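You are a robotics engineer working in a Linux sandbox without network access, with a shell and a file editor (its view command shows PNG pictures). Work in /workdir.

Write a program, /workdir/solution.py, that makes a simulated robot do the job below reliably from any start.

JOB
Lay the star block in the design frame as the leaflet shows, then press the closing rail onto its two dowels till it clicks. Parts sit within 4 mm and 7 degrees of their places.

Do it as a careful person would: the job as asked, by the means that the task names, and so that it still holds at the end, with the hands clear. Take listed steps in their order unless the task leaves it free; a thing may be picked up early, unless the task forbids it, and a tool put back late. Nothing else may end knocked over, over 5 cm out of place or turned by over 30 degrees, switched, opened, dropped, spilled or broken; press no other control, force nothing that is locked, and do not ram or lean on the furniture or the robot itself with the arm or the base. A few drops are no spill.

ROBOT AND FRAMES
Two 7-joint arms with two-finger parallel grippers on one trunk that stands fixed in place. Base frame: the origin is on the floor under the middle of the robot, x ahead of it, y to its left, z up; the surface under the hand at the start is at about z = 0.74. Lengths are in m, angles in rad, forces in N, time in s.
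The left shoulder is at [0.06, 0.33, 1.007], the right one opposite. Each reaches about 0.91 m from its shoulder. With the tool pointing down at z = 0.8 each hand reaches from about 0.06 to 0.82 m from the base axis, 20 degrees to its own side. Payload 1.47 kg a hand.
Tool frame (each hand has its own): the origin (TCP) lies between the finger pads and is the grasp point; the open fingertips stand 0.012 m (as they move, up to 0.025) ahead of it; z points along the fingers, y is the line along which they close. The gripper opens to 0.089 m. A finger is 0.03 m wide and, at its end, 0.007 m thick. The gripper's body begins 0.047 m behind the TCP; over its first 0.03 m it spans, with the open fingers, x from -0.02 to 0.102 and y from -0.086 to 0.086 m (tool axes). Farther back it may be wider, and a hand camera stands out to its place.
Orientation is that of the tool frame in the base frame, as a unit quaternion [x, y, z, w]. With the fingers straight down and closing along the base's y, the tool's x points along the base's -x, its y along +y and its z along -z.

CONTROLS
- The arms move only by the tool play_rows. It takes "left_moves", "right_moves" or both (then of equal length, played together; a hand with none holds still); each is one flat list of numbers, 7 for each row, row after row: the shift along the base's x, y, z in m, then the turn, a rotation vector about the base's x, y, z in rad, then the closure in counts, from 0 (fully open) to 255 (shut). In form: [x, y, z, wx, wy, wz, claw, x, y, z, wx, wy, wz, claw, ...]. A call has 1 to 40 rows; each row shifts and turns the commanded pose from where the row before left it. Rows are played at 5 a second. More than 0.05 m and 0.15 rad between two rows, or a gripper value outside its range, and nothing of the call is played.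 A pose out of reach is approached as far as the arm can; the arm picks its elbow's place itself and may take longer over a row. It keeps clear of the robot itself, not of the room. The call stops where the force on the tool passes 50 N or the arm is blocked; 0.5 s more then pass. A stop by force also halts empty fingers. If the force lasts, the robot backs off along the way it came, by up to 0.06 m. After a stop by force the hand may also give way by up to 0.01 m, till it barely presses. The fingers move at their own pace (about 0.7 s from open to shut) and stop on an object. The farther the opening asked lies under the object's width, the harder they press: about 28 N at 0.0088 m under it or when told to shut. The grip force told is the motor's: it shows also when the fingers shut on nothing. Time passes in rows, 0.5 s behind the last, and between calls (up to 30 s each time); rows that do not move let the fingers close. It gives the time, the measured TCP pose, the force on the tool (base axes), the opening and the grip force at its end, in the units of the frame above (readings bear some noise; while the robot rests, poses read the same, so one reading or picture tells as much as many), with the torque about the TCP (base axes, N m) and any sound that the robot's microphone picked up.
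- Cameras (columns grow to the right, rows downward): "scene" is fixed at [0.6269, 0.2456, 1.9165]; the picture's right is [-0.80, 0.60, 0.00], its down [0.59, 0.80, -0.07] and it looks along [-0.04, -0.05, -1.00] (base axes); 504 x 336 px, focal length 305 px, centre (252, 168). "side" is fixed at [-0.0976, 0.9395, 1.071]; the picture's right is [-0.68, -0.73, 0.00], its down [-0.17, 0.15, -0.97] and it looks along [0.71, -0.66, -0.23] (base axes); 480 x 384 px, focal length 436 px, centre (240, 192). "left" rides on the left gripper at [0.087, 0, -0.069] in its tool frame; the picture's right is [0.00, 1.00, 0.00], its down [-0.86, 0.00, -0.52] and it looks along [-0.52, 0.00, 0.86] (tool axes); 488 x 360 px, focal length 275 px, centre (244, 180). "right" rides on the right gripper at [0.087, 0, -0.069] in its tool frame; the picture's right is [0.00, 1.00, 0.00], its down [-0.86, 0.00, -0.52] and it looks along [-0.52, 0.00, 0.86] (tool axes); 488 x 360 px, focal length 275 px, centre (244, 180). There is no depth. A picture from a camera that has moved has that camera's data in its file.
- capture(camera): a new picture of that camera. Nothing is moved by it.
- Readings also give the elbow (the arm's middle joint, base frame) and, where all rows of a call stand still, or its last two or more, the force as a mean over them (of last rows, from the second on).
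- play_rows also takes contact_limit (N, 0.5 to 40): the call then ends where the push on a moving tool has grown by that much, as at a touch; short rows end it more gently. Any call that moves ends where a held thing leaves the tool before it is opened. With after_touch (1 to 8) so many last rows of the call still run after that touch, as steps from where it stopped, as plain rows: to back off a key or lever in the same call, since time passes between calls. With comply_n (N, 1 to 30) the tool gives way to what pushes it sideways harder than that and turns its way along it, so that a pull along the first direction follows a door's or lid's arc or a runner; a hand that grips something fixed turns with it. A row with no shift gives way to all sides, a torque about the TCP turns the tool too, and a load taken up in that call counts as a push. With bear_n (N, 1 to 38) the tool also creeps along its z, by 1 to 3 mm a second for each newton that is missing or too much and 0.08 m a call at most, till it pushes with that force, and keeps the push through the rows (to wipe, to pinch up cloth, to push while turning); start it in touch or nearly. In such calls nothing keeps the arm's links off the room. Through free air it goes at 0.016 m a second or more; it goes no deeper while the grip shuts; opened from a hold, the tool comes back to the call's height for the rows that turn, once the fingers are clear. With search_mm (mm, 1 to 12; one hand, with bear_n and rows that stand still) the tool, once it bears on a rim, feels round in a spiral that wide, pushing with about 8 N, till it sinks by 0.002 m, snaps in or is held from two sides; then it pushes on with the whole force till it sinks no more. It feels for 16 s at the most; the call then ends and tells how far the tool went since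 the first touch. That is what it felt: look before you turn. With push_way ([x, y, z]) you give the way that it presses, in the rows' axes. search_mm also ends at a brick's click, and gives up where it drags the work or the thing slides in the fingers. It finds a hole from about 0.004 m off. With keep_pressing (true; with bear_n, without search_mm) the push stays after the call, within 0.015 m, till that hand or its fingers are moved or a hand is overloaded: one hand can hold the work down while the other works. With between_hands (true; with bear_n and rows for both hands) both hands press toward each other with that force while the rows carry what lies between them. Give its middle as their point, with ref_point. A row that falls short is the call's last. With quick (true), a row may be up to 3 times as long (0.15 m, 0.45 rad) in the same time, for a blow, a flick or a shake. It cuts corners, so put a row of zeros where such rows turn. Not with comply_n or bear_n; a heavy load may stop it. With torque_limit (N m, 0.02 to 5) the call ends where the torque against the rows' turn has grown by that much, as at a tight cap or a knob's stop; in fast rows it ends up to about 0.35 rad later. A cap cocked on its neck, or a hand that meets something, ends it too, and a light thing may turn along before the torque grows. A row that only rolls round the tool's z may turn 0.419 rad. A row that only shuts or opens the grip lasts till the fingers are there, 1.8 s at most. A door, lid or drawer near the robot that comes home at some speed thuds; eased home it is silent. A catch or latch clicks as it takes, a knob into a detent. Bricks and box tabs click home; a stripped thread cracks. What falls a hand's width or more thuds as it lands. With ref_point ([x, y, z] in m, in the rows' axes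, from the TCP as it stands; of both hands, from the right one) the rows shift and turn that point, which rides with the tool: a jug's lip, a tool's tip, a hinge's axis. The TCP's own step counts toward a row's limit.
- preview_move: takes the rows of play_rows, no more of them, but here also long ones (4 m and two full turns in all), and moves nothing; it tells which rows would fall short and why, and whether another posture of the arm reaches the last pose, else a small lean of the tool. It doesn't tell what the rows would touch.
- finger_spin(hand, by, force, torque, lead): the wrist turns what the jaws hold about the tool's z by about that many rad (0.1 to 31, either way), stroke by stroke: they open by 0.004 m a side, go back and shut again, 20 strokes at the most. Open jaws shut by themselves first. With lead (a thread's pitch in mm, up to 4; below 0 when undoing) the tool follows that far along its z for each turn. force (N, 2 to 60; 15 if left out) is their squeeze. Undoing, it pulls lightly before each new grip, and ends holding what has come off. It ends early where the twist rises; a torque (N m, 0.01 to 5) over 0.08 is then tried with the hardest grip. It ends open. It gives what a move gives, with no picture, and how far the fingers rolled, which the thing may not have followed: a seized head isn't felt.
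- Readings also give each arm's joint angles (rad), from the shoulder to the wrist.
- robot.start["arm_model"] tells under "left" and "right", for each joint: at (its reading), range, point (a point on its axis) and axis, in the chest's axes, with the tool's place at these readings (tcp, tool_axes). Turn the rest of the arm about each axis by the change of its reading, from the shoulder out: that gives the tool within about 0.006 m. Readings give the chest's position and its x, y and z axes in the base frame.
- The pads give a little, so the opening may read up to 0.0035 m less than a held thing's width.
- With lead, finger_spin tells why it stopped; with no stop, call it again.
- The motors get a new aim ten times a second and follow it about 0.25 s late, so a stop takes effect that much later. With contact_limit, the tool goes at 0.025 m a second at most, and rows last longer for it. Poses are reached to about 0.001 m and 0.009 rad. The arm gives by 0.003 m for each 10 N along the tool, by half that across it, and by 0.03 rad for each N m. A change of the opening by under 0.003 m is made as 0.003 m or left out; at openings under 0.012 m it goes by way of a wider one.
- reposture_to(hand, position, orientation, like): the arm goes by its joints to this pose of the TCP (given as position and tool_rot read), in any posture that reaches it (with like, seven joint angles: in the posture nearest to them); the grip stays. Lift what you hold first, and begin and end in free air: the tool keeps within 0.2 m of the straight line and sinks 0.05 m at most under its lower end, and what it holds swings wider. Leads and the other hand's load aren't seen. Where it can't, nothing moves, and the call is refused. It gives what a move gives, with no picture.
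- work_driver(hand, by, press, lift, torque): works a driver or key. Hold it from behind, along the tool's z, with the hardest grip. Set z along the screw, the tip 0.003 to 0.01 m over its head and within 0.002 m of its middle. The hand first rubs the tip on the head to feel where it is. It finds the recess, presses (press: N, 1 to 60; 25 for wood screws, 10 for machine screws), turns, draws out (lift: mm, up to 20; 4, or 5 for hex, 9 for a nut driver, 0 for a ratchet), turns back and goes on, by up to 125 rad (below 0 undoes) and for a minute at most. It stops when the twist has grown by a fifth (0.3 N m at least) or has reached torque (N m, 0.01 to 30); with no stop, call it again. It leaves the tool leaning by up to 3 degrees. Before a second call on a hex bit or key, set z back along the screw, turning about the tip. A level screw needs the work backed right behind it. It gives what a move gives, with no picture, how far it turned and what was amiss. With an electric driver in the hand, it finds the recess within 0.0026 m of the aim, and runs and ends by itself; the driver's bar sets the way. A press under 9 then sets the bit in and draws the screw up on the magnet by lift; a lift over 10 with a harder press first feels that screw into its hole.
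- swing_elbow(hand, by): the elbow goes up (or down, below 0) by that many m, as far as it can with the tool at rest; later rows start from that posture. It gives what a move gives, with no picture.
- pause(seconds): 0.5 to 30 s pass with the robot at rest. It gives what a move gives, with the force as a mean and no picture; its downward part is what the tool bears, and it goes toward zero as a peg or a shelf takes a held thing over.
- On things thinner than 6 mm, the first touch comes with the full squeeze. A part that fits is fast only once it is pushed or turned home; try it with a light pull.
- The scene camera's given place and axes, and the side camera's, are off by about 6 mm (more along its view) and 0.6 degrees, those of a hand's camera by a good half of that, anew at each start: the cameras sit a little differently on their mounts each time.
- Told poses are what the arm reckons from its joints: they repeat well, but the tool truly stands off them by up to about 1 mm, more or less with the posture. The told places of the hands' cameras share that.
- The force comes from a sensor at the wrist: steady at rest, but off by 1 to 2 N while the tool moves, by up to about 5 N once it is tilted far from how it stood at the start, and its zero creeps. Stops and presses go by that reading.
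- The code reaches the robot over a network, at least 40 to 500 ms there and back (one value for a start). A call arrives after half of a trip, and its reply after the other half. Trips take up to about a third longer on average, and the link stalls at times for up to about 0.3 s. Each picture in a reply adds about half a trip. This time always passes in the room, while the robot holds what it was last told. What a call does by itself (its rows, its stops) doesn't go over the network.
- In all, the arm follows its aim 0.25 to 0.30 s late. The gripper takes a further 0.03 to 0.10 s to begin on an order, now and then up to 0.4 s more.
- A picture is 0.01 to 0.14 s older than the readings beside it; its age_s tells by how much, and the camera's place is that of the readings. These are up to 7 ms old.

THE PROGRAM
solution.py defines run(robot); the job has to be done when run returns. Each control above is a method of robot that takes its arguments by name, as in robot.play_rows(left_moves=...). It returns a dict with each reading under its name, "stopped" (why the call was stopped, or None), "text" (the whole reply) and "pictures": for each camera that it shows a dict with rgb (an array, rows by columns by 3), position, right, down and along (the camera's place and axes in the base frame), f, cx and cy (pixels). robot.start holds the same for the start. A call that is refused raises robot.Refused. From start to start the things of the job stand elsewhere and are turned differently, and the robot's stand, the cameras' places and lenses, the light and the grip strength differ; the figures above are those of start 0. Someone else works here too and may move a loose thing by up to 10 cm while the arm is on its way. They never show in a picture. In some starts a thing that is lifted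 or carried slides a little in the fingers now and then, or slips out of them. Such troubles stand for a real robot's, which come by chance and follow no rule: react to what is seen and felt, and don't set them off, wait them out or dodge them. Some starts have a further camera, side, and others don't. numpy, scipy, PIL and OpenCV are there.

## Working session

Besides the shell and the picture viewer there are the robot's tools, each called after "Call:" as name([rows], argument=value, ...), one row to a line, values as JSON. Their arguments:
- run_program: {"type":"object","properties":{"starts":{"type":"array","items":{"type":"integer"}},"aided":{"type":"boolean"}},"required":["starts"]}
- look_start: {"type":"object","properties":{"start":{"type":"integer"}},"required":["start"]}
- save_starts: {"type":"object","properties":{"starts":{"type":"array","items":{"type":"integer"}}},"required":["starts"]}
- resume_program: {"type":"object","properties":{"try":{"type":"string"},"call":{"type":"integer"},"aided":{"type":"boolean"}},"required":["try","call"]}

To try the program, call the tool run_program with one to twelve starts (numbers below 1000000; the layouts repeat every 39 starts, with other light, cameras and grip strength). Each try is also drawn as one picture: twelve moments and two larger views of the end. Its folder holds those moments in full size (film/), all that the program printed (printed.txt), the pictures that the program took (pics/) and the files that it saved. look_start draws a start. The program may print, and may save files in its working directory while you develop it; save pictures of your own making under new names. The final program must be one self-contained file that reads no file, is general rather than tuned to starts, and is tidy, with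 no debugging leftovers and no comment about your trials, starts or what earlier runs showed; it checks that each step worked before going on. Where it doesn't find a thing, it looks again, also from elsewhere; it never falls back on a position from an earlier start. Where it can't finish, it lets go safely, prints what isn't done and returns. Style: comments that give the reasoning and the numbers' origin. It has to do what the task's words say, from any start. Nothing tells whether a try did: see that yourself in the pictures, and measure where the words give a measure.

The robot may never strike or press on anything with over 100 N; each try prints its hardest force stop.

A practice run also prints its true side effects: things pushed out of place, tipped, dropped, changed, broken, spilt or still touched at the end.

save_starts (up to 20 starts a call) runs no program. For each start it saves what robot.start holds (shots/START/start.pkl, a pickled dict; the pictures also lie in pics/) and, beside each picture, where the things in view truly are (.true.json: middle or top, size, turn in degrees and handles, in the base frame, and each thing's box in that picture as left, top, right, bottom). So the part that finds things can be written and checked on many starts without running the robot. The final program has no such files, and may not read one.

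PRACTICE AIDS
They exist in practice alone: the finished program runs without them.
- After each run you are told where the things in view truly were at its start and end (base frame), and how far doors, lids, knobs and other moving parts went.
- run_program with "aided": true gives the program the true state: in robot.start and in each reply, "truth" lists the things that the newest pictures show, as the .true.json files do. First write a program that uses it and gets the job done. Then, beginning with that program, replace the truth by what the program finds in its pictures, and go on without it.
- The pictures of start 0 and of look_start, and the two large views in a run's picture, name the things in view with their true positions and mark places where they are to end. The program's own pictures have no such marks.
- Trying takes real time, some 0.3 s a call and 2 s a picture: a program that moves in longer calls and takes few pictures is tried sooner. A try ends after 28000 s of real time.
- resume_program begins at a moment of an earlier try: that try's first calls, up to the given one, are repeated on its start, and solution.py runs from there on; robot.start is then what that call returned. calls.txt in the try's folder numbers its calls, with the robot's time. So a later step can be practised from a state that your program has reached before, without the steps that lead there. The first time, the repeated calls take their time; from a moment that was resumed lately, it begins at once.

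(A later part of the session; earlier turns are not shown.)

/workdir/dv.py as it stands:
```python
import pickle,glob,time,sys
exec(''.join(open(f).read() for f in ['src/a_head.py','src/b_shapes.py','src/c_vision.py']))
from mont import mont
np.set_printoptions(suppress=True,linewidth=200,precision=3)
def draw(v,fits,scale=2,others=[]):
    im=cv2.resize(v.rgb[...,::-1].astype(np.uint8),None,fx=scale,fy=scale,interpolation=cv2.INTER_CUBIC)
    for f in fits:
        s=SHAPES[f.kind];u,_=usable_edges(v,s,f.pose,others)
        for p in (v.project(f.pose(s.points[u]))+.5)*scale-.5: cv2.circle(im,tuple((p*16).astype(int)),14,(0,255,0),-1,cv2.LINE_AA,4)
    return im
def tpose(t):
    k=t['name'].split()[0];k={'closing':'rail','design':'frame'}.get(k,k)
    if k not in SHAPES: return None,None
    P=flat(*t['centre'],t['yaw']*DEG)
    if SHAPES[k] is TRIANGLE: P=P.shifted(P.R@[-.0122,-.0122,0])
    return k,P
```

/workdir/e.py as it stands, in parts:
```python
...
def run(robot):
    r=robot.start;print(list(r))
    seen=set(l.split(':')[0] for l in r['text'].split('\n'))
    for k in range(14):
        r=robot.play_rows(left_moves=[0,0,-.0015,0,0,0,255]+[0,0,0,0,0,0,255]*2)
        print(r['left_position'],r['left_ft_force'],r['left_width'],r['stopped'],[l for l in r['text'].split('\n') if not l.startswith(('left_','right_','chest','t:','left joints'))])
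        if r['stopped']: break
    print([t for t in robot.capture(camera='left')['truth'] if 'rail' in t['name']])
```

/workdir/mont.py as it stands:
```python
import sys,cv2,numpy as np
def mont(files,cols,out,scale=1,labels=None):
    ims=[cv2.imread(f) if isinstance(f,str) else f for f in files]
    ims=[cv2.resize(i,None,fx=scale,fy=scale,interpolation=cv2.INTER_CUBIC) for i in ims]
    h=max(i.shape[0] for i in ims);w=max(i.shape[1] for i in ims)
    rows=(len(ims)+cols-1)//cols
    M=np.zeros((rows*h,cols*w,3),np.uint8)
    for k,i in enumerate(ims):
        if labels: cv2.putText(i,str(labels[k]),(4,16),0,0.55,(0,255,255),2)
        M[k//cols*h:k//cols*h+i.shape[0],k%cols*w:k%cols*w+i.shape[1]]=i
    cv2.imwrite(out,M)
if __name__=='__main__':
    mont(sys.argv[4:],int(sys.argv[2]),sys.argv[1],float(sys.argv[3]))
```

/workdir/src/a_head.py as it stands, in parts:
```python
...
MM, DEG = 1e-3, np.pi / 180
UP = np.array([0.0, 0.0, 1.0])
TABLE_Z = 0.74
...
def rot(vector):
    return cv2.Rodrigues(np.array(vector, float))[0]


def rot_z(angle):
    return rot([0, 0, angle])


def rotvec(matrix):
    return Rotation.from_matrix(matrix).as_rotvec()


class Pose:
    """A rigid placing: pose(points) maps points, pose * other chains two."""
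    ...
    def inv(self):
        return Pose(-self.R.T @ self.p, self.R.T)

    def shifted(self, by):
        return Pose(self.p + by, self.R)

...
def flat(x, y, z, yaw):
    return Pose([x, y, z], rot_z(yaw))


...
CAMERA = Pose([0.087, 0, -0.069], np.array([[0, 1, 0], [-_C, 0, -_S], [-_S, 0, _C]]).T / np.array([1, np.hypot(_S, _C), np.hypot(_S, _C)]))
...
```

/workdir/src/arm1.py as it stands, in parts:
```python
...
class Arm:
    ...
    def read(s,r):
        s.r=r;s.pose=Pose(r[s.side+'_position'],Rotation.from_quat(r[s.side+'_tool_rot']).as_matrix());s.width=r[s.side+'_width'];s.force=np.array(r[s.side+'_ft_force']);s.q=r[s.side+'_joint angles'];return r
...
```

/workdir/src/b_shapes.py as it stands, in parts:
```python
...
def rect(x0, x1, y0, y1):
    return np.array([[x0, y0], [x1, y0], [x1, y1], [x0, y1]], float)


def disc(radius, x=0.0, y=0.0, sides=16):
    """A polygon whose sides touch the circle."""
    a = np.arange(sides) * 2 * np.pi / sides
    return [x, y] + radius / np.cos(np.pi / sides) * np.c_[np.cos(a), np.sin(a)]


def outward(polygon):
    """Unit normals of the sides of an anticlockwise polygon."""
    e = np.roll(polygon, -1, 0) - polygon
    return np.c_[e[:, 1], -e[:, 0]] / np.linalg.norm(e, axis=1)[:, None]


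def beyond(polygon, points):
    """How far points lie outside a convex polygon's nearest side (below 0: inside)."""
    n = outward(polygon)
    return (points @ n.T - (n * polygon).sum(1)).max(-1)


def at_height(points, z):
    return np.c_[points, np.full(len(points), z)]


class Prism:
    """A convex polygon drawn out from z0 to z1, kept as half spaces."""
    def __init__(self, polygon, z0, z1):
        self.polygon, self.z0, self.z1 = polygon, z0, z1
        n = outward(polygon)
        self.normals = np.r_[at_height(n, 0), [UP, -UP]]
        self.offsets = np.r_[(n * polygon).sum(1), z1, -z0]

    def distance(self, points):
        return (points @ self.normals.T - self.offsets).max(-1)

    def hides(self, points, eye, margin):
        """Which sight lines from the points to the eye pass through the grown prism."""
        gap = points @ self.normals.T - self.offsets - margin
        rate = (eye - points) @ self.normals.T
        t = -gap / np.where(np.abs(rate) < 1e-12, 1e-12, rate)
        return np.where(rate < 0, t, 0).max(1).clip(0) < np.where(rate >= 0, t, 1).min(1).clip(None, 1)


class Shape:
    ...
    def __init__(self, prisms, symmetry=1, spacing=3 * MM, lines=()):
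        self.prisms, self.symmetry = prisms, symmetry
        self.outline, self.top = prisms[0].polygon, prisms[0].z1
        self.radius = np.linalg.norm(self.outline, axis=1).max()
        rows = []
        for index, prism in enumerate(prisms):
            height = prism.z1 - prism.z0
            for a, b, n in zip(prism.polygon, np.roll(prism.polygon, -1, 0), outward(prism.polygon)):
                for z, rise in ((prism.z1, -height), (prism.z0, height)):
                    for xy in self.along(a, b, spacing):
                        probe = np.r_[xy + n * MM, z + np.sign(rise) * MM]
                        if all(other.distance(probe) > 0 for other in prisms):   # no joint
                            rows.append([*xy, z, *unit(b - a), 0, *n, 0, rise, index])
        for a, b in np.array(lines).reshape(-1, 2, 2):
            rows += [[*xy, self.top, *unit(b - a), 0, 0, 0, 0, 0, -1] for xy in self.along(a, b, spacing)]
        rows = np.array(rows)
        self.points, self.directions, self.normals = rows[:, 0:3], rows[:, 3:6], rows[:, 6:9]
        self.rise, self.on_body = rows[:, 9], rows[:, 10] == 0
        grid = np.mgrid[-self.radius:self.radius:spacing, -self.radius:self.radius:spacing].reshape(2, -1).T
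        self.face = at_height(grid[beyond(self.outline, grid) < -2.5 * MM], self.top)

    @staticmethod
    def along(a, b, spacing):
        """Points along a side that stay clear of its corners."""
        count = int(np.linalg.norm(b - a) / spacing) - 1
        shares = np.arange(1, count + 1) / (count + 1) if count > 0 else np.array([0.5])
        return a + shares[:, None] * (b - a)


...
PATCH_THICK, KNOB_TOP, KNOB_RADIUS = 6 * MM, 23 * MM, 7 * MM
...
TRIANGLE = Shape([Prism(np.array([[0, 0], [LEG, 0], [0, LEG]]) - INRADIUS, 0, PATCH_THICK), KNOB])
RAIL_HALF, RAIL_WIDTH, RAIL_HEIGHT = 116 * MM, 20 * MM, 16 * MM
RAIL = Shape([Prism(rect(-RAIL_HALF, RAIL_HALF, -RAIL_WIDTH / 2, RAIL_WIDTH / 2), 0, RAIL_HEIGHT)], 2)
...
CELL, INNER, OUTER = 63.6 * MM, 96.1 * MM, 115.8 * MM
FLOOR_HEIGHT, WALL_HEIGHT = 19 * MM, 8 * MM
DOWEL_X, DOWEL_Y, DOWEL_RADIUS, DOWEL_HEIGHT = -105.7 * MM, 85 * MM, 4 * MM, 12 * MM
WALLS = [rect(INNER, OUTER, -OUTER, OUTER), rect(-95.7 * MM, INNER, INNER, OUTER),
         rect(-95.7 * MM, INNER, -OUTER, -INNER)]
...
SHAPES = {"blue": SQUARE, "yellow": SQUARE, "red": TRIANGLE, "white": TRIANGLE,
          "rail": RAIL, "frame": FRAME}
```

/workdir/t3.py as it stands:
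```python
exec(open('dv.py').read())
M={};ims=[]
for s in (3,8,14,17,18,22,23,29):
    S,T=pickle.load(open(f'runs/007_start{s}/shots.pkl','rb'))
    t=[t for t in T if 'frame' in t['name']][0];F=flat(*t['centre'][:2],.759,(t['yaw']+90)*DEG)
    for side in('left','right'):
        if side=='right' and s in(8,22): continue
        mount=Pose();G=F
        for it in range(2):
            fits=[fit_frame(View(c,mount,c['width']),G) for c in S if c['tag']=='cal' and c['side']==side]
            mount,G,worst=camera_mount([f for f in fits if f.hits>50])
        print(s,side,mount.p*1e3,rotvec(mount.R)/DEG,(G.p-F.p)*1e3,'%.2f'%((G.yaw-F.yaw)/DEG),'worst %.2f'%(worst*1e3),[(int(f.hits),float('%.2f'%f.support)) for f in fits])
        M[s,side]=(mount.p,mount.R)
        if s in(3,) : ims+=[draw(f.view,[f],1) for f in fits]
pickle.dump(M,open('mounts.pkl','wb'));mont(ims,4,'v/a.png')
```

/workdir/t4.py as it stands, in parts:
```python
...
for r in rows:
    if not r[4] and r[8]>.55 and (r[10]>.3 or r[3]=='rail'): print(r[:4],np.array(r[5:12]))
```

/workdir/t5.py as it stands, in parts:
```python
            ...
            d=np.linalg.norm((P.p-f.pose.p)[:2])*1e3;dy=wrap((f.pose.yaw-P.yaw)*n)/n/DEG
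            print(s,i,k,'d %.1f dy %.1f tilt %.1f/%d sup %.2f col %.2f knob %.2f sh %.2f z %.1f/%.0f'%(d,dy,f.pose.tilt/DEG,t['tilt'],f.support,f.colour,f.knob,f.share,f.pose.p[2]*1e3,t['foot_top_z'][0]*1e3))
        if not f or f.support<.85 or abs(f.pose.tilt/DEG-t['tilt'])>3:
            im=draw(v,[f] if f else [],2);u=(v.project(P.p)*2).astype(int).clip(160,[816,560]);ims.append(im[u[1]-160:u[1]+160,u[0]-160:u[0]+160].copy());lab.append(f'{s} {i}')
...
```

```bash
cd /workdir && cat > src/c_vision.py <<'EOF'


# ---------------------------------------------------------------- pictures

def ramp(x, zero, one):
    return np.clip((x - zero) / (one - zero), 0, 1)


def band(x, low, high, soft):
    return ramp(x, low - soft, low + soft) * ramp(x, high + soft, high - soft)


# Likeness (0 to 1) of a pixel to each material, from its warmth (log R/B),
# greenness (log G over the mean of R and B) and log brightness, all taken
# relative to the table top, which cancels the camera's cast and exposure.
# The limits lie midway between materials; white is nearest to the grey felt.
COLOURS = {
    "blue": lambda w, g, b: ramp(w, -0.39, -0.52),
    "yellow": lambda w, g, b: ramp(w, 0.40, 0.65) * ramp(g, 0.04, 0.14),
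    "red": lambda w, g, b: ramp(g, -0.085, -0.15),
    "white": lambda w, g, b: (ramp(w + 0.1 * b, -0.35, -0.30) * ramp(w, -0.07, -0.15)
                              * band(g, -0.08, 0.0, 0.02) * ramp(b, -1.0, -0.8)),
    "rail": lambda w, g, b: band(w, 0.075, 0.55, 0.04) * band(g, -0.03, 0.12, 0.015),
    "frame": lambda w, g, b: ramp(w, 0.0, 0.08) * band(g, -0.12, -0.025, 0.015) * ramp(b, -0.2, -0.35),
    "table": lambda w, g, b: band(w, -0.08, 0.07, 0.02) * band(g, -0.035, 0.035, 0.01) * ramp(b, -0.6, -0.4),
}
WOOD = "rail"   # the knobs and dowels are of the rail's wood


def fingertip(opening):
    """The tips ride on 55 mm links: 25 mm ahead of the TCP at 18 mm opening, 12 mm at full."""
    return np.sqrt(0.055 ** 2 - (opening / 2 - 0.009) ** 2) - 0.030


def finger_prisms(opening):
    """Each finger's end, its thicker root and its linkage, in the tool frame."""
    prisms = []
    for side in (1, -1):
        for back, thick, half in ((0, 7 * MM, 15 * MM), (19 * MM, 12 * MM, 16 * MM), (48 * MM, 26 * MM, 19 * MM)):
            y0, y1 = sorted((side * opening / 2, side * (opening / 2 + thick)))
            prisms.append(Prism(rect(-half, half, y0, y1), -0.07, fingertip(opening) - back))
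    return prisms


class View:
    """One picture of a hand camera, with the camera's and the tool's pose."""

    def __init__(self, picture, mount, opening, table_colour=None):
        self.rgb = picture["rgb"].astype(np.float32)
        self.f = picture["f"]
        self.centre = np.array([picture["cx"], picture["cy"]]) - 0.5   # in array indices
        u, _, vt = np.linalg.svd(np.array([picture[k] for k in ("right", "down", "along")]).T)
        self.told = Pose(picture["position"], u @ vt)
        self.tool = self.told * CAMERA.inv()
        self.camera = self.told * mount
        self.clear = np.ones(self.rgb.shape[:2], np.float32)   # 0 on the fingers
        for prism in finger_prisms(opening):
            hull = cv2.convexHull(self.project(self.tool(prism.corners)).round().astype(np.int32))
            cv2.fillConvexPoly(self.clear, hull, 0)
        self.clear = cv2.erode(self.clear, np.ones((9, 9)))
        log = np.log(cv2.GaussianBlur(self.rgb, (0, 0), 0.8) + 4)
        tone = np.dstack([log[..., 0] - log[..., 2], log[..., 1] - log[..., ::2].mean(2), log.mean(2)])
        self.table_colour = self.find_table_colour(tone, table_colour)
        self.tone = tone - self.table_colour
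        self.maps = {}

    @staticmethod
    def find_table_colour(tone, known):
        """The commonest beige; once that is known, only beige close to it counts."""
        pixels = tone[::3, ::3].reshape(-1, 3)
        pixels = pixels[pixels[:, 2] > 4.3]
        if known is None:
            beige = pixels[(np.abs(pixels[:, 0] - 0.3) < 0.17) & (np.abs(pixels[:, 1] - 0.04) < 0.07)]
            known = np.median(beige if len(beige) else pixels, 0)
        for _ in range(2):
            like = pixels[(np.abs(pixels[:, :2] - known[:2]) < [0.05, 0.025]).all(1)]
            if len(like) > 600:
                known = np.r_[np.median(like[:, :2], 0), np.percentile(like[:, 2], 60)]
        return known

    def project(self, points):
        q = (points - self.camera.p) @ self.camera.R
        return self.centre + self.f * q[..., :2] / np.maximum(q[..., 2:], 1e-3)

    def pixels_per_metre(self, point):
        return self.f / np.linalg.norm(point - self.camera.p)

    @staticmethod
    def sample(image, uv):
        """An image's values at pixels; 0 outside it."""
        values = cv2.remap(image, uv.reshape(len(uv), -1, 2).astype(np.float32), None, cv2.INTER_LINEAR)
        return values.reshape(uv.shape[:-1] + image.shape[2:])

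    def colour(self, kind, uv):
        """From +1 (of that colour) to -1 (not); 0 on the fingers and outside the picture."""
        if kind not in self.maps:
            likeness = COLOURS[kind](*self.tone.transpose(2, 0, 1))
            self.maps[kind] = ((2 * likeness - 1) * self.clear).astype(np.float32)
        return self.sample(self.maps[kind], uv)

    def sees(self, points, others=()):
        """Which points are in the picture and not behind the fingers or the (shape, pose) others."""
        uv = self.project(points)
        seen = ((uv > 3) & (uv < np.array(self.rgb.shape[1::-1]) - 4)).all(1)
        seen[seen] = self.clear[tuple(uv[seen].round().astype(int).T[::-1])] > 0
        for shape, pose in others:
            back = pose.inv()
            seen[seen] = ~shape.hides(back(points[seen]), back(self.camera.p), 0.6 * MM)
        return seen

    def likeness(self, kind, points, others=()):
        """The mean likeness (0 to 1) to a colour of those points that show."""
        points = points[self.sees(points, others)]
        return 0.5 + self.colour(kind, self.project(points)).mean() / 2 if len(points) else 0.0


# ---------------------------------------------------------------- fitting shapes to edges

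class Edges:
    """The samples of a shape that show in a view, and searches across them.

    For a search by colour these are the samples on the outline. Otherwise they
    are all that stand apart: a side face under 2.5 px wide blurs its two edges.
    """

    def __init__(self, view, shape, pose, others, outline):
        eye = pose.inv()(view.camera.p)
        sight = eye - shape.points
        side = (sight * shape.normals).sum(1) / (sight ** 2).sum(1) * np.abs(shape.rise) * view.f
        if outline:
            chosen = np.where(side > 0, shape.rise > 0, shape.rise < 0)
        else:
            chosen = (shape.rise == 0) | (side > 2.5) | ((shape.rise < 0) & (side < 0.6))
        chosen &= view.sees(pose(shape.points), others)
        chosen[chosen] = ~shape.hides(shape.points[chosen], eye, -0.3 * MM)
        self.view, self.points = view, shape.points[chosen]
        self.on_body, self.line = shape.on_body[chosen], shape.rise[chosen] == 0
        self.uv = view.project(pose(self.points))
        self.along = view.project(pose(self.points + 1.2 * MM * shape.directions[chosen])) - self.uv
        # An anticlockwise outline runs clockwise in the picture, so this points outward.
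        self.across = self.along[:, ::-1] * [-1, 1] / (np.linalg.norm(self.along, axis=1)[:, None] + 1e-9)

    def strips(self, half):
        """Offsets of up to half px across each sample, and the pixels of a strip along them."""
        steps = np.arange(-int(2 * half), int(2 * half) + 1) / 2
        return steps, (self.uv[:, None, None] + self.across[:, None, None] * steps[:, None, None]
                       + self.along[:, None, None] * np.linspace(-1, 1, 5)[:, None])

    def colour_ends(self, kind, reach):
        """Offsets that leave the most of the colour inside; prints on the cloth don't upset this."""
        steps, grid = self.strips(reach)
        own, wood = self.view.colour(kind, grid).mean(2), self.view.colour(WOOD, grid).mean(2)
        profile = np.where(self.on_body[:, None], np.maximum(own, 0.35 * wood - 0.65), wood)
        inside = np.cumsum(profile, 1) - 0.1 * np.abs(steps)
        return steps[inside.argmax(1)] + 0.25, np.ones(len(inside), bool)

    def contrast_peaks(self, reach):
        """Offsets of the nearest strong step, or dark line, and whether there is one."""
        steps, grid = self.strips(reach + 3)
        profile = self.view.sample(self.view.rgb, grid).mean(2)
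        score = np.pad(np.linalg.norm(profile[:, 4:] - profile[:, :-4], axis=2), ((0, 0), (2, 2)))
        light = profile[self.line].sum(2)
        score[self.line] = np.pad(np.minimum(light[:, 6:], light[:, :-6]) - light[:, 3:-3], ((0, 0), (3, 3)))
        peak = (score >= np.roll(score, 1, 1)) & (score > np.roll(score, -1, 1)) & (np.abs(steps) <= reach)
        best = (score * peak * np.exp(-0.5 * (steps / reach) ** 2)).argmax(1).clip(1, len(steps) - 2)
        k = np.arange(len(best))
        a, b, c = score[k, best - 1], score[k, best], score[k, best + 1]
        # The parabola through three scores places the peak; 9 grey levels stand above the grain.
        return steps[best] + 0.25 * (a - c) / np.minimum(a - 2 * b + c, -1e-6), peak[k, best] & (b > 9)

    def errors(self, points, offsets):
        """Distances (px) of points from the edges at these offsets, and their gradients by the points."""
        view = self.view
        q = (points - view.camera.p) @ view.camera.R
        slope = np.c_[self.across, -(self.across * q[:, :2]).sum(1) / q[:, 2]] * view.f / q[:, 2:]
        return ((view.project(points) - self.uv) * self.across).sum(1) - offsets, slope @ view.camera.R.T


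class Fit:
    """A thing's pose in a picture, and how well the picture bears it out (each 0 to 1).

    share: of its top face that shows; colour: of that face; knob: wood where the knob
    should be; outline: where its colour ends as it should; support: edges that agree.
    """

    def __init__(self, view, kind, pose, others):
        shape = SHAPES[kind]
        self.view, self.kind, self.pose = view, kind, pose
        edges, rim = (Edges(view, shape, pose, others, outline) for outline in (False, True))
        self.points = edges.points
        self.share = view.sees(pose(shape.face), others).mean()
        self.colour = view.likeness(kind, pose(shape.face), [(shape, pose.shifted(-MM * pose.R[:, 2])), *others])
        self.knob = view.likeness(WOOD, pose(at_height(disc(4 * MM), KNOB_TOP)), others)
        self.support = self.outline = 0.0
        if min(len(edges.points), rim.on_body.sum()) >= 8:
            offsets, found = edges.contrast_peaks(2.0)
            self.support = np.mean(found * np.exp(-0.5 * (offsets / 0.8) ** 2))
            self.outline = np.mean(np.abs(rim.colour_ends(kind, 6.0)[0]) < 1.6)
        self.score = self.support + (self.outline if kind != "frame" else 0)

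    def __repr__(self):
        return "%s %s yaw %.1f tilt %.1f sup %.2f out %.2f col %.2f knob %.2f share %.2f n %d" % (
            self.kind, (self.pose.p * 1e3).round(1), self.pose.yaw / DEG, self.pose.tilt / DEG,
            self.support, self.outline, self.colour, self.knob, self.share, len(self.points))


def fit(view, kind, guess, spread, others=(), reach=8 * MM, axes=np.eye(3)):
    """Moves a shape from a guess, up to about reach off, until its edges lie on the picture's.

    spread says how far it may well lie from the guess: three shifts (mm) and
    three turns (degrees) along the axes. Colour draws it near, contrast places it.
    """
    shape, pose = SHAPES[kind], guess
    stiffness = np.kron(np.eye(2), axes.T) / (np.array(spread) * np.repeat([MM, DEG], 3))[:, None]
    stiffness = stiffness.T @ stiffness
    stages = [(reach * share, kind != "frame") for share in (1, 1, 0.8, 0.6, 0.4)]
    for stage_reach, by_colour in stages + [(MM, False), (0.0, False)]:
        edges = Edges(view, shape, pose, others, by_colour)
        if len(edges.points) < 8:
            break
        pixels = max(3.0 if by_colour else 2.0, stage_reach * view.pixels_per_metre(pose.p))
        offsets, found = edges.colour_ends(kind, pixels) if by_colour else edges.contrast_peaks(pixels)
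        scale = 0.3 * pixels   # errors beyond this count less and less
        for _ in range(3):
            points, pivot = pose(edges.points), pose(shape.pivot)
            errors, slope = edges.errors(points, offsets)
            weights = found / (1 + (errors / scale) ** 2) / (1.5 * scale) ** 2
            J = np.c_[slope, np.cross(points - pivot, slope)]
            off = np.r_[pivot - guess(shape.pivot), rotvec(pose.R @ guess.R.T)]
            step = -np.linalg.solve(J.T @ (J * weights[:, None]) + stiffness, J.T @ (weights * errors) + stiffness @ off)
            R = rot(step[3:]) @ pose.R
            pose = Pose(pivot + step[:3] - R @ shape.pivot, R)
    return Fit(view, kind, pose, others)


def best_fit(view, kind, guesses, *details, **options):
    """Tries guesses in turn until the picture bears one out well."""
    fits = []
    for guess in guesses:
        fits.append(fit(view, kind, guess, *details, **options))
        if fits[-1].support > 0.8 and (kind == "frame" or fits[-1].outline > 0.8):
            break
    return max(fits, key=lambda f: f.score)


def ring(radius):
    """No offset, then six level offsets all round."""
    return np.r_[np.zeros((1, 3)), at_height(disc(radius, sides=6), 0)]


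def fit_frame(view, guess, others=(), spread=(4, 4, 4, 0.4, 0.4, 2)):
    return best_fit(view, "frame", [guess.shifted(d) for d in ring(5 * MM)], spread, others, 3 * MM)


def fit_loose(view, kind, guess, others=()):
    """A loose thing lies flat, or leans on a board's edge; then one corner of a triangle is like another."""
    guesses = [guess] + [Pose(guess.p, rot(turn) @ guess.R) for turn in ring(15 * DEG)[1:]]
    if SHAPES[kind] is TRIANGLE:
        guesses += [guess * flat(0, 0, 0, turn) for turn in (135 * DEG, -135 * DEG)]
    return best_fit(view, kind, guesses, (30, 30, 4, 10, 10, 30), others)


def camera_mount(fits):
    """The camera's true pose on its told one: that under which all views agree on the frame.

    Gives it with the frame's pose and the worst disagreement that is left.
    """
    def errors(x):
        mount, frame, gaps = Pose(x[:3], rot(x[3:6])), flat(*x[6:]), []
        for f in fits:
            points = f.points[np.linspace(0, len(f.points) - 1, 20).astype(int)]
            seen = f.view.told * mount * f.view.camera.inv() * f.pose
            gaps += list((seen(points) - frame(points)).ravel() / (3 * MM))
        # The mount is off by about 4 mm and 0.4 degrees, and the table's height is given.
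        return np.r_[gaps, x[:3] / (4 * MM), x[3:6] / (0.4 * DEG), (x[8] - FLOOR_Z) / (1.5 * MM)]

    first = fits[0].pose
    result = least_squares(errors, np.r_[np.zeros(6), first.p, first.yaw], x_scale=MM)
    return Pose(result.x[:3], rot(result.x[3:6])), flat(*result.x[6:]), 3 * MM * np.abs(result.fun[:-7]).max()


# ---------------------------------------------------------------- searching the table

PIXEL = 2 * MM   # of the top-down maps


def square_grid(half):
    steps = np.arange(-int(half / PIXEL), int(half / PIXEL) + 1) * PIXEL
    return np.dstack(np.meshgrid(steps, steps, indexing="ij"))


def matches(view, kind, middle, half, template, radius, yaws):
    """Lays a colour's map on the level plane through middle and gives the best places in it.

    template(points) gives where the colour is and where it is not, about a place.
    """
    xy = square_grid(half) + middle[:2]
    image = view.colour(kind, view.project(at_height(xy.reshape(-1, 2), middle[2])).reshape(xy.shape)).clip(0)
    if image.sum() < 50:
        return []
    scores = []
    for yaw in yaws:
        inside, around = template(square_grid(radius) @ rot_z(yaw)[:2, :2])
        kernel = (inside / inside.sum() - around / around.sum()).astype(np.float32)
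        scores.append(cv2.filter2D(image, -1, kernel, borderType=cv2.BORDER_CONSTANT))
    best, which = np.max(scores, 0), np.argmax(scores, 0)
    peaks = np.argwhere((best > 0.3) & (best == cv2.dilate(best, np.ones((21, 21)))))
    peaks = sorted(map(tuple, peaks), key=lambda ij: -best[ij])
    return [flat(*xy[ij], middle[2], yaws[which[ij]]) for ij in peaks]


def plausible(found):
    """Outline, colour and, on a patch, the wooden knob must all be there: the quilt has none."""
    lies = found.pose.tilt < 50 * DEG and -0.01 < found.pose.p[2] - TABLE_Z < 0.045
    if found.kind == "rail":
        return lies and found.share > 0.55 and found.colour > 0.9 and found.outline > 0.6
    return lies and found.share > 0.6 and found.colour > 0.75 and found.outline > 0.7 and found.knob > 0.4


def find_things(view, kind, middle, half, others=()):
    """All things of a kind that lie within half (m) of middle in this view, the clearest first."""
    shape = SHAPES[kind]

    def template(points):
        out = beyond(shape.outline, points)
        return ramp(out, 0, -2 * MM), band(out, 3 * MM, 9 * MM, MM)

    top = np.r_[middle[:2], TABLE_Z + 4 * MM + shape.top]   # between the table and the 8 mm boards
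    yaws = np.arange(0, 360 / shape.symmetry, 3 if shape is RAIL else 10) * DEG
    places = [place for place in matches(view, kind, top, half, template, shape.radius + 0.012, yaws)
              if view.sees(place(shape.face) - shape.top * UP, others).mean() > 0.5]
    fits = [fit_loose(view, kind, place.shifted(-shape.top * UP), others) for place in places[:8]]
    things = []
    for found in sorted(filter(plausible, fits), key=lambda f: -f.score - f.colour):
        if all(np.linalg.norm(found.pose.p - t.pose.p) > 0.6 * shape.radius for t in things):
            things.append(found)
    return things


def find_frame(view, middle, half, others=()):
    """The frame is a brown ring; the side with the two pale dowels is the open one."""
    def template(points):
        out = np.abs(points).max(-1)
        return band(out, INNER, OUTER, MM), band(out, 0.08, 0.09, MM) + band(out, 0.124, 0.134, MM)

    top = np.r_[middle[:2], FLOOR_Z + WALL_HEIGHT / 2]
    for place in matches(view, "frame", top, half, template, 0.19, np.arange(0, 90, 2) * DEG)[:1]:
        turns = [flat(*place.p[:2], FLOOR_Z, place.yaw + k * np.pi / 2) for k in range(4)]
        fits = [fit_frame(view, guess, others) for guess in turns]
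        return max(fits, key=lambda f: f.support + 0.1 * view.likeness(WOOD, f.pose(DOWEL_TOPS)))
    return None
EOF
python - <<'EOF'
b=open('/workdir/src/b_shapes.py').read()
b=b.replace("""        self.offsets = np.r_[(n * polygon).sum(1), z1, -z0]
""","""        self.offsets = np.r_[(n * polygon).sum(1), z1, -z0]
        self.corners = np.r_[at_height(polygon, z0), at_height(polygon, z1)]
""")
b=b.replace("""        self.radius = np.linalg.norm(self.outline, axis=1).max()
""","""        self.radius = np.linalg.norm(self.outline, axis=1).max()
        self.pivot = 0.75 * prisms[-1].z1 * UP   # where the fingers hold it
""")
b=b.replace("""    @staticmethod
    def along""","""    def hides(self, points, eye, margin):
        return np.any([prism.hides(points, eye, margin) for prism in self.prisms], 0)

    def distance(self, points):
        return np.min([prism.distance(points) for prism in self.prisms], 0)

    @staticmethod
    def along""")
b=b.replace("count = int(np.linalg.norm(b - a) / spacing) - 1","count = min(int(np.linalg.norm(b - a) / spacing) - 1, 30)")
b=b.replace("WALLS = [","FLOOR_Z = TABLE_Z + FLOOR_HEIGHT\nDOWEL_TOPS = np.array([[DOWEL_X, y, DOWEL_HEIGHT] for y in (DOWEL_Y, -DOWEL_Y)])\nWALLS = [")
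b=b.replace("116 * MM, 20 * MM, 16 * MM","115.8 * MM, 19.7 * MM, 15.8 * MM")
open('/workdir/src/b_shapes.py','w').write(b)
d=open('/workdir/dv.py').read()
d=d.replace("s=SHAPES[f.kind];u,_=usable_edges(v,s,f.pose,others)\n","pass\n").replace("f.pose(s.points[u])","f.pose(f.points)")
open('/workdir/dv.py','w').write(d)
EOF
sed -i 's/f.hits>50/len(f.points)>50/; s/int(f.hits)/len(f.points)/' t3.py; python t3.py | cut -c1-170
sed -i "s/sup %.2f col/sup %.2f out %.2f col/; s/f.support,f.colour,f.knob,f.share,f.pose/f.support,f.outline,f.colour,f.knob,f.share,f.pose/; s/f.support<.85/f.support<.78/" t5.py; time python t5.py
```

```text
3 left [ 0.074 -2.209  2.998] [-0.414  0.235  0.18 ] [-1.407 -0.408  0.537] 0.03 worst 2.74 [(323, 0.0), (306, 0.0), (314, 0.0), (287, 0.0)]
3 right [-1.357  0.721 -2.594] [-0.048 -0.238 -0.122] [-1.571 -0.405 -0.366] 0.32 worst 0.96 [(365, 0.0), (270, 0.0), (331, 0.0), (256, 0.0)]
8 left [ 1.83   1.877 -1.881] [-0.017  0.028 -0.015] [ 0.906 -0.697 -0.359] -0.56 worst 1.20 [(318, 0.0), (287, 0.0), (310, 0.0), (278, 0.0)]
14 left [-0.388  0.494 -2.329] [-0.016 -0.053 -0.024] [-0.892  0.589 -0.312] -0.67 worst 0.98 [(319, 0.0), (300, 0.0), (310, 0.0), (283, 0.0)]
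14 right [ 2.466 -0.494 -2.772] [-0.109  0.218  0.087] [ 0.112 -0.187 -0.297] -0.34 worst 0.84 [(373, 0.0), (265, 0.0), (337, 0.0), (259, 0.0)]
17 left [ 2.524 -0.251 -0.349] [-0.134  0.161  0.052] [ 0.251 -0.755 -0.023] 0.22 worst 1.03 [(322, 0.0), (289, 0.0), (320, 0.0), (277, 0.0)]
17 right [-1.055  1.549 -3.681] [ 0.167 -0.089 -0.035] [ 0.409 -1.763 -0.556] -0.11 worst 0.89 [(352, 0.0), (255, 0.0), (308, 0.0), (251, 0.0)]
18 left [-0.69  -2.01  -1.439] [ 0.114 -0.046 -0.014] [ 0.146  0.975 -0.026] 0.21 worst 0.87 [(327, 0.0), (291, 0.0), (333, 0.0), (273, 0.0)]
18 right [ 2.913 -2.358  5.001] [ 0.056 -0.233 -0.186] [-0.077 -0.278  0.79 ] 0.20 worst 1.64 [(392, 0.0), (141, 0.0), (379, 0.0), (213, 0.0)]
22 left [ 1.73  -1.396 -1.931] [-0.436  0.237  0.114] [-0.211 -0.46  -0.151] 0.23 worst 2.17 [(321, 0.0), (311, 0.0), (317, 0.0), (293, 0.0)]
23 left [1.533 1.341 5.361] [-0.069  0.049  0.002] [0.058 0.155 0.549] 0.19 worst 0.94 [(317, 0.0), (302, 0.0), (309, 0.0), (286, 0.0)]
23 right [-1.252 -0.138  0.553] [-0.133 -0.182 -0.09 ] [0.564 1.147 0.08 ] 0.04 worst 1.40 [(298, 0.0), (312, 0.0), (327, 0.0), (269, 0.0)]
29 left [ 2.576 -1.094  0.073] [-0.044  0.181  0.063] [-0.401  0.86   0.089] 0.19 worst 0.83 [(321, 0.0), (308, 0.0), (315, 0.0), (289, 0.0)]
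29 right [ 0.545 -1.903  1.942] [-0.109 -0.042 -0.04 ] [0.249 1.344 0.374] 0.61 worst 0.79 [(347, 0.0), (289, 0.0), (346, 0.0), (261, 0.0)]
3 7 blue d 5.8 dy 0.2 tilt 7.9/8 sup 0.92 out 0.70 col 0.93 knob 0.96 sh 1.00 z 746.1/740
3 8 blue d 5.8 dy -0.1 tilt 7.4/8 sup 0.88 out 0.65 col 0.92 knob 1.00 sh 0.93 z 745.6/740
3 9 blue d 5.8 dy 0.5 tilt 8.9/9 sup 0.93 out 0.68 col 0.93 knob 1.00 sh 1.00 z 746.8/740
3 10 blue d 6.4 dy 0.3 tilt 9.5/9 sup 0.77 out 0.62 col 0.90 knob 1.00 sh 0.89 z 746.9/740
3 11 rail d 3.3 dy 1.0 tilt 1.4/0 sup 0.94 out 0.53 col 1.00 knob 1.00 sh 0.75 z 747.7/748
3 12 rail d 5.1 dy 0.8 tilt 0.9/0 sup 0.96 out 0.70 col 0.97 knob 1.00 sh 0.63 z 747.5/748
3 19 red d 2.9 dy 0.6 tilt 1.1/0 sup 0.86 out 0.84 col 1.00 knob 1.00 sh 1.00 z 743.0/740
3 20 red d 1.4 dy 0.7 tilt 1.5/0 sup 0.90 out 0.91 col 1.00 knob 1.00 sh 0.85 z 740.7/740
8 7 rail d 0.6 dy -0.3 tilt 11.6/14 sup 0.78 out 0.86 col 1.00 knob 1.00 sh 1.00 z 746.1/740
8 8 rail d 1.2 dy 0.0 tilt 14.3/14 sup 0.91 out 0.87 col 1.00 knob 1.00 sh 0.88 z 745.4/740
14 7 rail d 2.9 dy -0.1 tilt 1.6/0 sup 0.93 out 0.93 col 1.00 knob 1.00 sh 1.00 z 750.1/748
14 8 rail d 1.3 dy -0.3 tilt 1.0/0 sup 0.97 out 1.00 col 1.00 knob 0.83 sh 0.93 z 747.3/748
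14 15 red d 1.6 dy 1.1 tilt 13.2/14 sup 0.89 out 0.75 col 0.99 knob 1.00 sh 1.00 z 742.5/740
14 16 red d 3.6 dy 0.6 tilt 14.9/14 sup 0.81 out 0.70 col 0.99 knob 1.00 sh 0.99 z 745.2/740
14 17 white d 3.6 dy -1.4 tilt 17.0/15 sup 0.89 out 0.81 col 0.99 knob 1.00 sh 1.00 z 745.7/740
14 18 white d 3.9 dy -0.3 tilt 14.9/15 sup 0.90 out 0.88 col 1.00 knob 1.00 sh 0.92 z 746.8/740
14 19 red d 0.9 dy 0.8 tilt 2.5/0 sup 0.91 out 0.89 col 1.00 knob 1.00 sh 1.00 z 740.1/740
14 20 red d 1.5 dy -2.2 tilt 6.7/0 sup 0.86 out 0.85 col 0.99 knob 0.98 sh 0.86 z 741.3/740
14 21 white d 2.7 dy -0.2 tilt 8.5/13 sup 0.85 out 0.85 col 0.99 knob 1.00 sh 1.00 z 741.6/740
14 22 white d 4.0 dy -0.4 tilt 11.0/13 sup 0.84 out 0.82 col 1.00 knob 1.00 sh 1.00 z 744.6/740
17 7 blue d 1.2 dy 0.8 tilt 6.4/6 sup 0.92 out 0.79 col 0.94 knob 1.00 sh 1.00 z 745.7/740
17 8 blue d 1.4 dy 0.8 tilt 6.7/6 sup 0.84 out 0.71 col 0.93 knob 1.00 sh 0.88 z 744.8/740
17 9 rail d 3.2 dy -0.6 tilt 2.1/0 sup 0.81 out 0.84 col 1.00 knob 1.00 sh 1.00 z 740.9/740
17 10 rail d 3.2 dy 0.5 tilt 1.6/0 sup 0.89 out 0.98 col 1.00 knob 1.00 sh 0.91 z 741.1/740
17 17 white d 1.9 dy 2.9 tilt 25.3/26 sup 0.91 out 0.81 col 1.00 knob 0.99 sh 1.00 z 748.9/722
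17 18 white d 1.8 dy 3.0 tilt 25.0/26 sup 0.81 out 0.79 col 1.00 knob 0.95 sh 0.92 z 748.2/722
18 7 blue d 0.7 dy 0.3 tilt 8.6/9 sup 0.92 out 0.65 col 0.94 knob 0.98 sh 1.00 z 746.7/740
18 8 blue d 0.4 dy 0.1 tilt 8.4/9 sup 0.88 out 0.63 col 0.93 knob 0.95 sh 0.95 z 745.9/740
18 9 blue d 1.6 dy -0.2 tilt 6.8/7 sup 0.91 out 0.70 col 0.91 knob 0.96 sh 1.00 z 745.8/740
18 10 blue d 1.7 dy -0.5 tilt 6.6/7 sup 0.86 out 0.67 col 0.91 knob 0.97 sh 0.91 z 745.4/740
18 11 blue d 1.3 dy 0.5 tilt 10.1/9 sup 0.90 out 0.70 col 0.94 knob 0.98 sh 1.00 z 745.9/740
18 12 blue d 1.3 dy 0.2 tilt 9.0/9 sup 0.88 out 0.65 col 0.94 knob 0.92 sh 0.89 z 745.9/740
18 13 blue d 0.9 dy 0.2 tilt 0.8/0 sup 0.93 out 0.71 col 0.95 knob 1.00 sh 1.00 z 741.1/740
18 14 blue d 0.9 dy 0.3 tilt 0.7/0 sup 0.86 out 0.65 col 0.94 knob 1.00 sh 0.93 z 740.6/740
18 15 rail d 1.7 dy -0.1 tilt 0.9/0 sup 0.98 out 1.00 col 1.00 knob 1.00 sh 1.00 z 747.4/748
18 16 rail d 1.8 dy -0.3 tilt 0.7/0 sup 0.98 out 0.91 col 1.00 knob 0.87 sh 0.89 z 747.7/748
18 23 red d 4.7 dy 2.0 tilt 19.1/19 sup 0.89 out 0.87 col 1.00 knob 1.00 sh 1.00 z 747.9/726
18 24 red d 4.4 dy 1.9 tilt 18.1/19 sup 0.80 out 0.87 col 1.00 knob 1.00 sh 1.00 z 747.2/726
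18 25 red d 1.2 dy 0.6 tilt 3.1/0 sup 0.85 out 0.89 col 1.00 knob 1.00 sh 1.00 z 741.5/740
18 26 red d 1.2 dy 0.0 tilt 2.3/0 sup 0.87 out 0.87 col 1.00 knob 1.00 sh 0.91 z 741.4/740
22 7 rail d 2.4 dy 0.5 tilt 3.8/3 sup 0.96 out 0.86 col 1.00 knob 1.00 sh 0.76 z 744.5/740
22 8 rail d 60.9 dy 0.6 tilt 3.4/3 sup 0.90 out 0.82 col 0.98 knob 1.00 sh 0.64 z 741.1/740
23 7 blue d 0.1 dy 0.2 tilt 6.5/7 sup 0.89 out 0.62 col 0.93 knob 0.97 sh 1.00 z 744.9/740
23 8 blue d 1.2 dy 0.2 tilt 7.0/7 sup 0.87 out 0.60 col 0.93 knob 0.93 sh 0.97 z 747.0/740
23 9 rail d 0.7 dy -0.2 tilt 0.4/0 sup 0.87 out 0.81 col 1.00 knob 1.00 sh 1.00 z 740.1/740
23 10 rail d 1.7 dy 0.0 tilt 0.6/0 sup 0.92 out 0.66 col 0.98 knob 0.96 sh 0.93 z 740.1/740
23 17 white d 5.0 dy 1.2 tilt 13.8/14 sup 0.91 out 0.94 col 1.00 knob 0.99 sh 1.00 z 746.9/740
23 18 white d 5.3 dy 1.2 tilt 14.0/14 sup 0.87 out 0.96 col 1.00 knob 1.00 sh 0.92 z 747.0/740
23 19 red d 5.0 dy -0.5 tilt 17.6/15 sup 0.83 out 0.72 col 1.00 knob 1.00 sh 1.00 z 741.1/740
23 20 red d 5.0 dy -0.2 tilt 15.2/15 sup 0.93 out 0.84 col 1.00 knob 0.92 sh 0.96 z 746.1/740
23 21 red d 1.2 dy 0.5 tilt 0.4/0 sup 0.91 out 0.81 col 1.00 knob 1.00 sh 1.00 z 739.4/740
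23 22 red d 2.4 dy 2.6 tilt 5.1/0 sup 0.82 out 0.82 col 0.99 knob 0.75 sh 0.91 z 741.5/740
29 7 blue d 0.2 dy -1.0 tilt 9.2/10 sup 0.86 out 0.52 col 0.94 knob 0.94 sh 1.00 z 745.5/740
29 8 blue d 1.6 dy -0.6 tilt 10.1/10 sup 0.90 out 0.55 col 0.93 knob 0.89 sh 0.98 z 747.7/740
29 9 blue d 1.9 dy -0.1 tilt 9.2/9 sup 0.91 out 0.67 col 0.93 knob 0.98 sh 1.00 z 745.5/740
29 10 blue d 1.9 dy -0.3 tilt 8.2/9 sup 0.89 out 0.67 col 0.93 knob 0.97 sh 0.91 z 745.6/740
29 11 rail d 1.0 dy -0.1 tilt 3.4/3 sup 0.93 out 0.88 col 1.00 knob 1.00 sh 1.00 z 745.6/740
29 12 rail d 0.8 dy -0.3 tilt 3.5/3 sup 0.92 out 0.73 col 0.99 knob 1.00 sh 0.81 z 745.7/740
29 19 white d 4.5 dy 1.2 tilt 12.6/12 sup 0.91 out 0.89 col 1.00 knob 0.97 sh 1.00 z 747.0/740
29 20 white d 4.8 dy 0.6 tilt 13.0/12 sup 0.84 out 0.83 col 1.00 knob 1.00 sh 0.95 z 747.3/740
29 21 white d 3.1 dy 0.7 tilt 14.7/16 sup 0.88 out 0.86 col 1.00 knob 1.00 sh 1.00 z 741.7/740
29 22 white d 3.6 dy 0.2 tilt 16.0/16 sup 0.87 out 0.80 col 1.00 knob 1.00 sh 1.00 z 745.4/740
real	0m16.599s
user	0m16.581s
sys	0m0.163s
```

View /workdir/v/a.png

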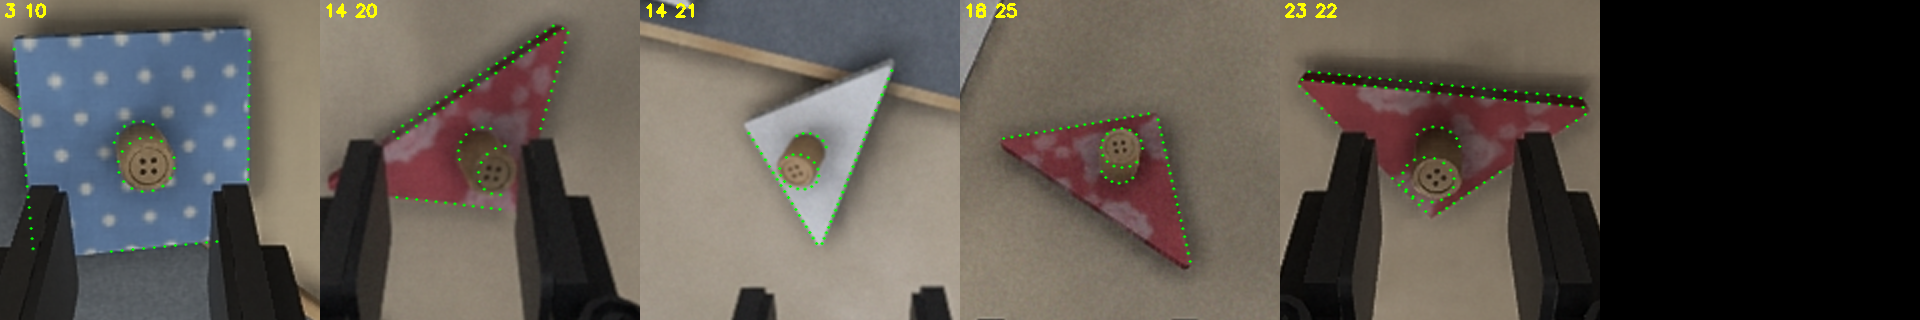

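```bash
cd /workdir && python - <<'EOF'
c=open('src/c_vision.py').read()
c=c.replace("""    For a search by colour these are the samples on the outline. Otherwise they
    are all that stand apart: a side face under 2.5 px wide blurs its two edges.
""","""    For a search by colour these are the samples on the outline, otherwise all.
    A side face under 2.5 px wide blurs its two edges into one, which counts less.
""")
c=c.replace("""        if outline:
            chosen = np.where(side > 0, shape.rise > 0, shape.rise < 0)
        else:
            chosen = (shape.rise == 0) | (side > 2.5) | ((shape.rise < 0) & (side < 0.6))
""","""        if outline:
            chosen = np.where(side > 0, shape.rise > 0, shape.rise < 0)
        else:
            chosen = (shape.rise <= 0) | (side > 2.5)
        thin = (side > 0.6) & (side <= 2.5) & (not outline)
""")
c=c.replace("""        self.view, self.points = view, shape.points[chosen]
""","""        self.view, self.weights = view, np.where(thin, 0.15, 1.0)[chosen]
        self.points = (shape.points + np.outer(thin * shape.rise / 2, UP))[chosen]
""")
c=c.replace("weights = found / (1","weights = found * edges.weights / (1")
c=c.replace("""    share: of its top face that shows; colour: of that face; knob: wood where the knob
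    should be; outline: where its colour ends as it should; support: edges that agree.
""","""    share: how much of its top face shows; colour: of that face; support: edges that
    agree; outline: where its colour ends as it should; mark: its knob, or the rail's end.
""")
i=c.index("        self.knob = view.likeness");j=c.index("    def __repr__")
c=c[:i]+"""        self.support = self.outline = self.mark = 0.0
        if len(edges.points) >= 8:
            offsets, found = edges.contrast_peaks(2.0)
            self.support = np.average(found * np.exp(-0.5 * (offsets / 0.8) ** 2), weights=edges.weights)
        if shape is not FRAME and rim.on_body.sum() >= 8:
            agree = np.abs(rim.colour_ends(kind, 7.0)[0]) < 1.3 + 0.6 * MM * view.pixels_per_metre(pose.p)
            self.outline = agree.mean()
            ends = np.abs(rim.points[:, 0]) > RAIL_HALF - MM
            self.mark = (agree[ends].sum() / max(ends.sum(), 4) if shape is RAIL else
                         view.likeness(WOOD, pose(at_height(disc(4 * MM), KNOB_TOP)), others))
        self.score = self.support + self.outline

"""+c[j:]
c=c.replace("self.knob,","self.mark,").replace("knob %.2f","mark %.2f")
c=c.replace("""    image = view.colour(kind, view.project(at_height(xy.reshape(-1, 2), middle[2])).reshape(xy.shape)).clip(0)
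    if image.sum() < 50:
        return []
""","""    image = view.colour(kind, view.project(at_height(xy.reshape(-1, 2), middle[2])).reshape(xy.shape)) / 2
    if image.clip(0).sum() < 25:
        return []
""").replace("kernel, borderType=cv2.BORDER_CONSTANT","kernel")
c=c.replace("""    places = [place for place in matches(view, kind, top, half, template, shape.radius + 0.012, yaws)
              if view.sees(place(shape.face) - shape.top * UP, others).mean() > 0.5]
    fits = [fit_loose(view, kind, place.shifted(-shape.top * UP), others) for place in places[:8]]
""","""    places = [place.shifted(-shape.top * UP) for place in matches(view, kind, top, half, template, shape.radius + 0.012, yaws)]
    places = [place for place in places if view.likeness(kind, place(shape.face)) > 0.55
              and view.sees(place(shape.face), others).mean() > 0.5]
    fits = [fit_loose(view, kind, place, others) for place in places[:8]]
""")
c=c.replace("""    if found.kind == "rail":
        return lies and found.share > 0.55 and found.colour > 0.9 and found.outline > 0.6
    return lies and found.share > 0.6 and found.colour > 0.75 and found.outline > 0.7 and found.knob > 0.4
""","""    pure = found.colour > (0.9 if found.kind == "rail" else 0.75)   # a board's rim is of the same wood
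    return lies and pure and found.share > 0.55 and found.outline > 0.65 and found.mark > 0.45
""")
open('src/c_vision.py','w').write(c)
EOF
sed -i 's/f\.knob/f.mark/g' t4.py t5.py; python t3.py | cut -c1-170
sed -i 's/f.support,f.colour,f.mark,f.share,(/f.outline,f.colour,f.mark,f.share,(/; s/,t\[.tilt.\]))$/,t["tilt"],f.support))/; s/^def plausible.*/def plausible(f): return f.colour>.6 and f.share>.55 and f.outline>.5/; s/np.array(r\[5:12\])/np.array(r[5:12]+r[14:])/' t4.py; python t4.py
```

```text
3 left [4.828 0.701 3.596] [-0.276  0.229  0.055] [-0.198 -0.482  0.385] 0.43 worst 0.86 [(340, 0.94), (337, 0.94), (308, 0.96), (310, 0.89)]
3 right [-1.299  0.698 -2.572] [-0.052 -0.249 -0.13 ] [-1.572 -0.398 -0.361] 0.32 worst 0.93 [(369, 0.91), (295, 0.93), (352, 0.93), (257, 0.95)]
8 left [ 1.831  1.913 -1.867] [-0.008  0.027 -0.015] [ 0.902 -0.704 -0.36 ] -0.56 worst 1.20 [(340, 0.95), (321, 0.94), (313, 0.96), (308, 0.89)]
14 left [-0.394  0.52  -2.322] [-0.01  -0.052 -0.023] [-0.897  0.582 -0.313] -0.67 worst 0.97 [(341, 0.95), (331, 0.94), (315, 0.96), (312, 0.89)]
14 right [ 2.49  -0.536 -2.757] [-0.117  0.214  0.084] [ 0.11  -0.183 -0.293] -0.34 worst 0.85 [(375, 0.92), (293, 0.94), (361, 0.95), (260, 0.96)]
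17 left [ 2.511 -0.305 -0.356] [-0.147  0.164  0.054] [ 0.245 -0.759 -0.02 ] 0.22 worst 0.99 [(343, 0.96), (323, 0.96), (322, 0.96), (307, 0.89)]
17 right [-1.002  1.623 -3.662] [ 0.186 -0.099 -0.042] [ 0.425 -1.759 -0.56 ] -0.11 worst 0.88 [(375, 0.91), (275, 0.93), (357, 0.95), (251, 0.95)]
18 left [-0.661 -1.916 -1.425] [ 0.136 -0.051 -0.018] [ 0.147  0.965 -0.032] 0.20 worst 0.84 [(348, 0.95), (329, 0.96), (335, 0.95), (305, 0.89)]
18 right [ 3.742 -1.612  5.62 ] [ 0.163 -0.102 -0.129] [ 1.439 -0.439  0.792] 0.21 worst 1.23 [(421, 0.86), (172, 0.92), (418, 0.91), (215, 0.94)]
22 left [ 2.761  0.312 -2.34 ] [-0.013  0.367  0.173] [-0.245  0.781 -0.301] 0.33 worst 0.92 [(343, 0.96), (343, 0.95), (321, 0.94), (318, 0.9)]
23 left [1.519 1.359 5.378] [-0.065  0.051  0.004] [0.052 0.145 0.549] 0.18 worst 0.92 [(338, 0.94), (330, 0.93), (311, 0.94), (304, 0.88)]
23 right [-1.271 -0.166  0.564] [-0.14  -0.178 -0.088] [0.562 1.152 0.084] 0.04 worst 1.42 [(313, 0.92), (353, 0.93), (346, 0.94), (281, 0.93)]
29 left [ 2.544 -1.087  0.085] [-0.043  0.184  0.065] [-0.409  0.851  0.09 ] 0.18 worst 0.91 [(345, 0.95), (341, 0.96), (320, 0.96), (314, 0.89)]
29 right [ 0.579 -1.859  1.969] [-0.096 -0.048 -0.044] [0.253 1.348 0.374] 0.62 worst 0.81 [(354, 0.93), (316, 0.94), (361, 0.94), (262, 0.93)]
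missed 14 9 survey red [0.628, -0.226, 0.759] 0
129.8572494983673
True blue 66 d,dyaw,dtilt,dz 90% [4.708 0.787 4.041 4.25 ] max [10.972  3.926  9.216  6.292] sup,col,knob 5% [0.668 0.958 0.355] min [0.639 0.944 0.   ]
True yellow 19 d,dyaw,dtilt,dz 90% [6.094 0.857 2.571 5.3  ] max [7.838 0.992 4.207 5.421] sup,col,knob 5% [0.761 0.929 0.973] min [0.761 0.918 0.965]
True rail 16 d,dyaw,dtilt,dz 90% [4.324 1.284 7.429 3.679] max [5.021 5.605 9.37  4.435] sup,col,knob 5% [0.635 0.996 0.45 ] min [0.6   0.993 0.   ]
True red 42 d,dyaw,dtilt,dz 90% [5.844 1.775 5.899 5.35 ] max [ 10.098 140.058  18.903   5.935] sup,col,knob 5% [0.618 0.982 0.598] min [0.556 0.976 0.   ]
True white 35 d,dyaw,dtilt,dz 90% [4.455 1.169 6.488 4.795] max [ 5.756  2.98  13.975  5.328] sup,col,knob 5% [0.781 0.973 0.684] min [0.716 0.928 0.52 ]
False blue 40 d,dyaw,dtilt,dz 90% [4.217 0.768 1.996 3.11 ] max [10.377  1.213  4.401  7.624] sup,col,knob 5% [0.651 0.912 0.417] min [0.644 0.887 0.   ]
False yellow 9 d,dyaw,dtilt,dz 90% [3.776 1.823 1.669 2.464] max [5.226 5.853 4.268 2.81 ] sup,col,knob 5% [0.639 0.899 0.347] min [0.604 0.898 0.   ]
False rail 17 d,dyaw,dtilt,dz 90% [5.095 0.743 1.783 1.351] max [8.329 1.166 2.807 1.871] sup,col,knob 5% [0.867 0.974 0.45 ] min [0.792 0.955 0.25 ]
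False red 21 d,dyaw,dtilt,dz 90% [4.975 2.191 2.996 2.389] max [10.378  2.199  6.647  6.575] sup,col,knob 5% [0.645 0.992 0.601] min [0.548 0.987 0.   ]
False white 28 d,dyaw,dtilt,dz 90% [5.116 1.653 3.926 2.337] max [5.607 2.961 4.427 3.822] sup,col,knob 5% [0.86  0.992 0.862] min [0.836 0.986 0.823]
false:
(14, 1, True, 'rail') [16.027  0.946  2.804  0.862  0.959  0.     0.834  0.935]
(14, 2, True, 'white') [310.516 -47.586  45.909   0.605   0.957   0.716   1.      0.588]
```

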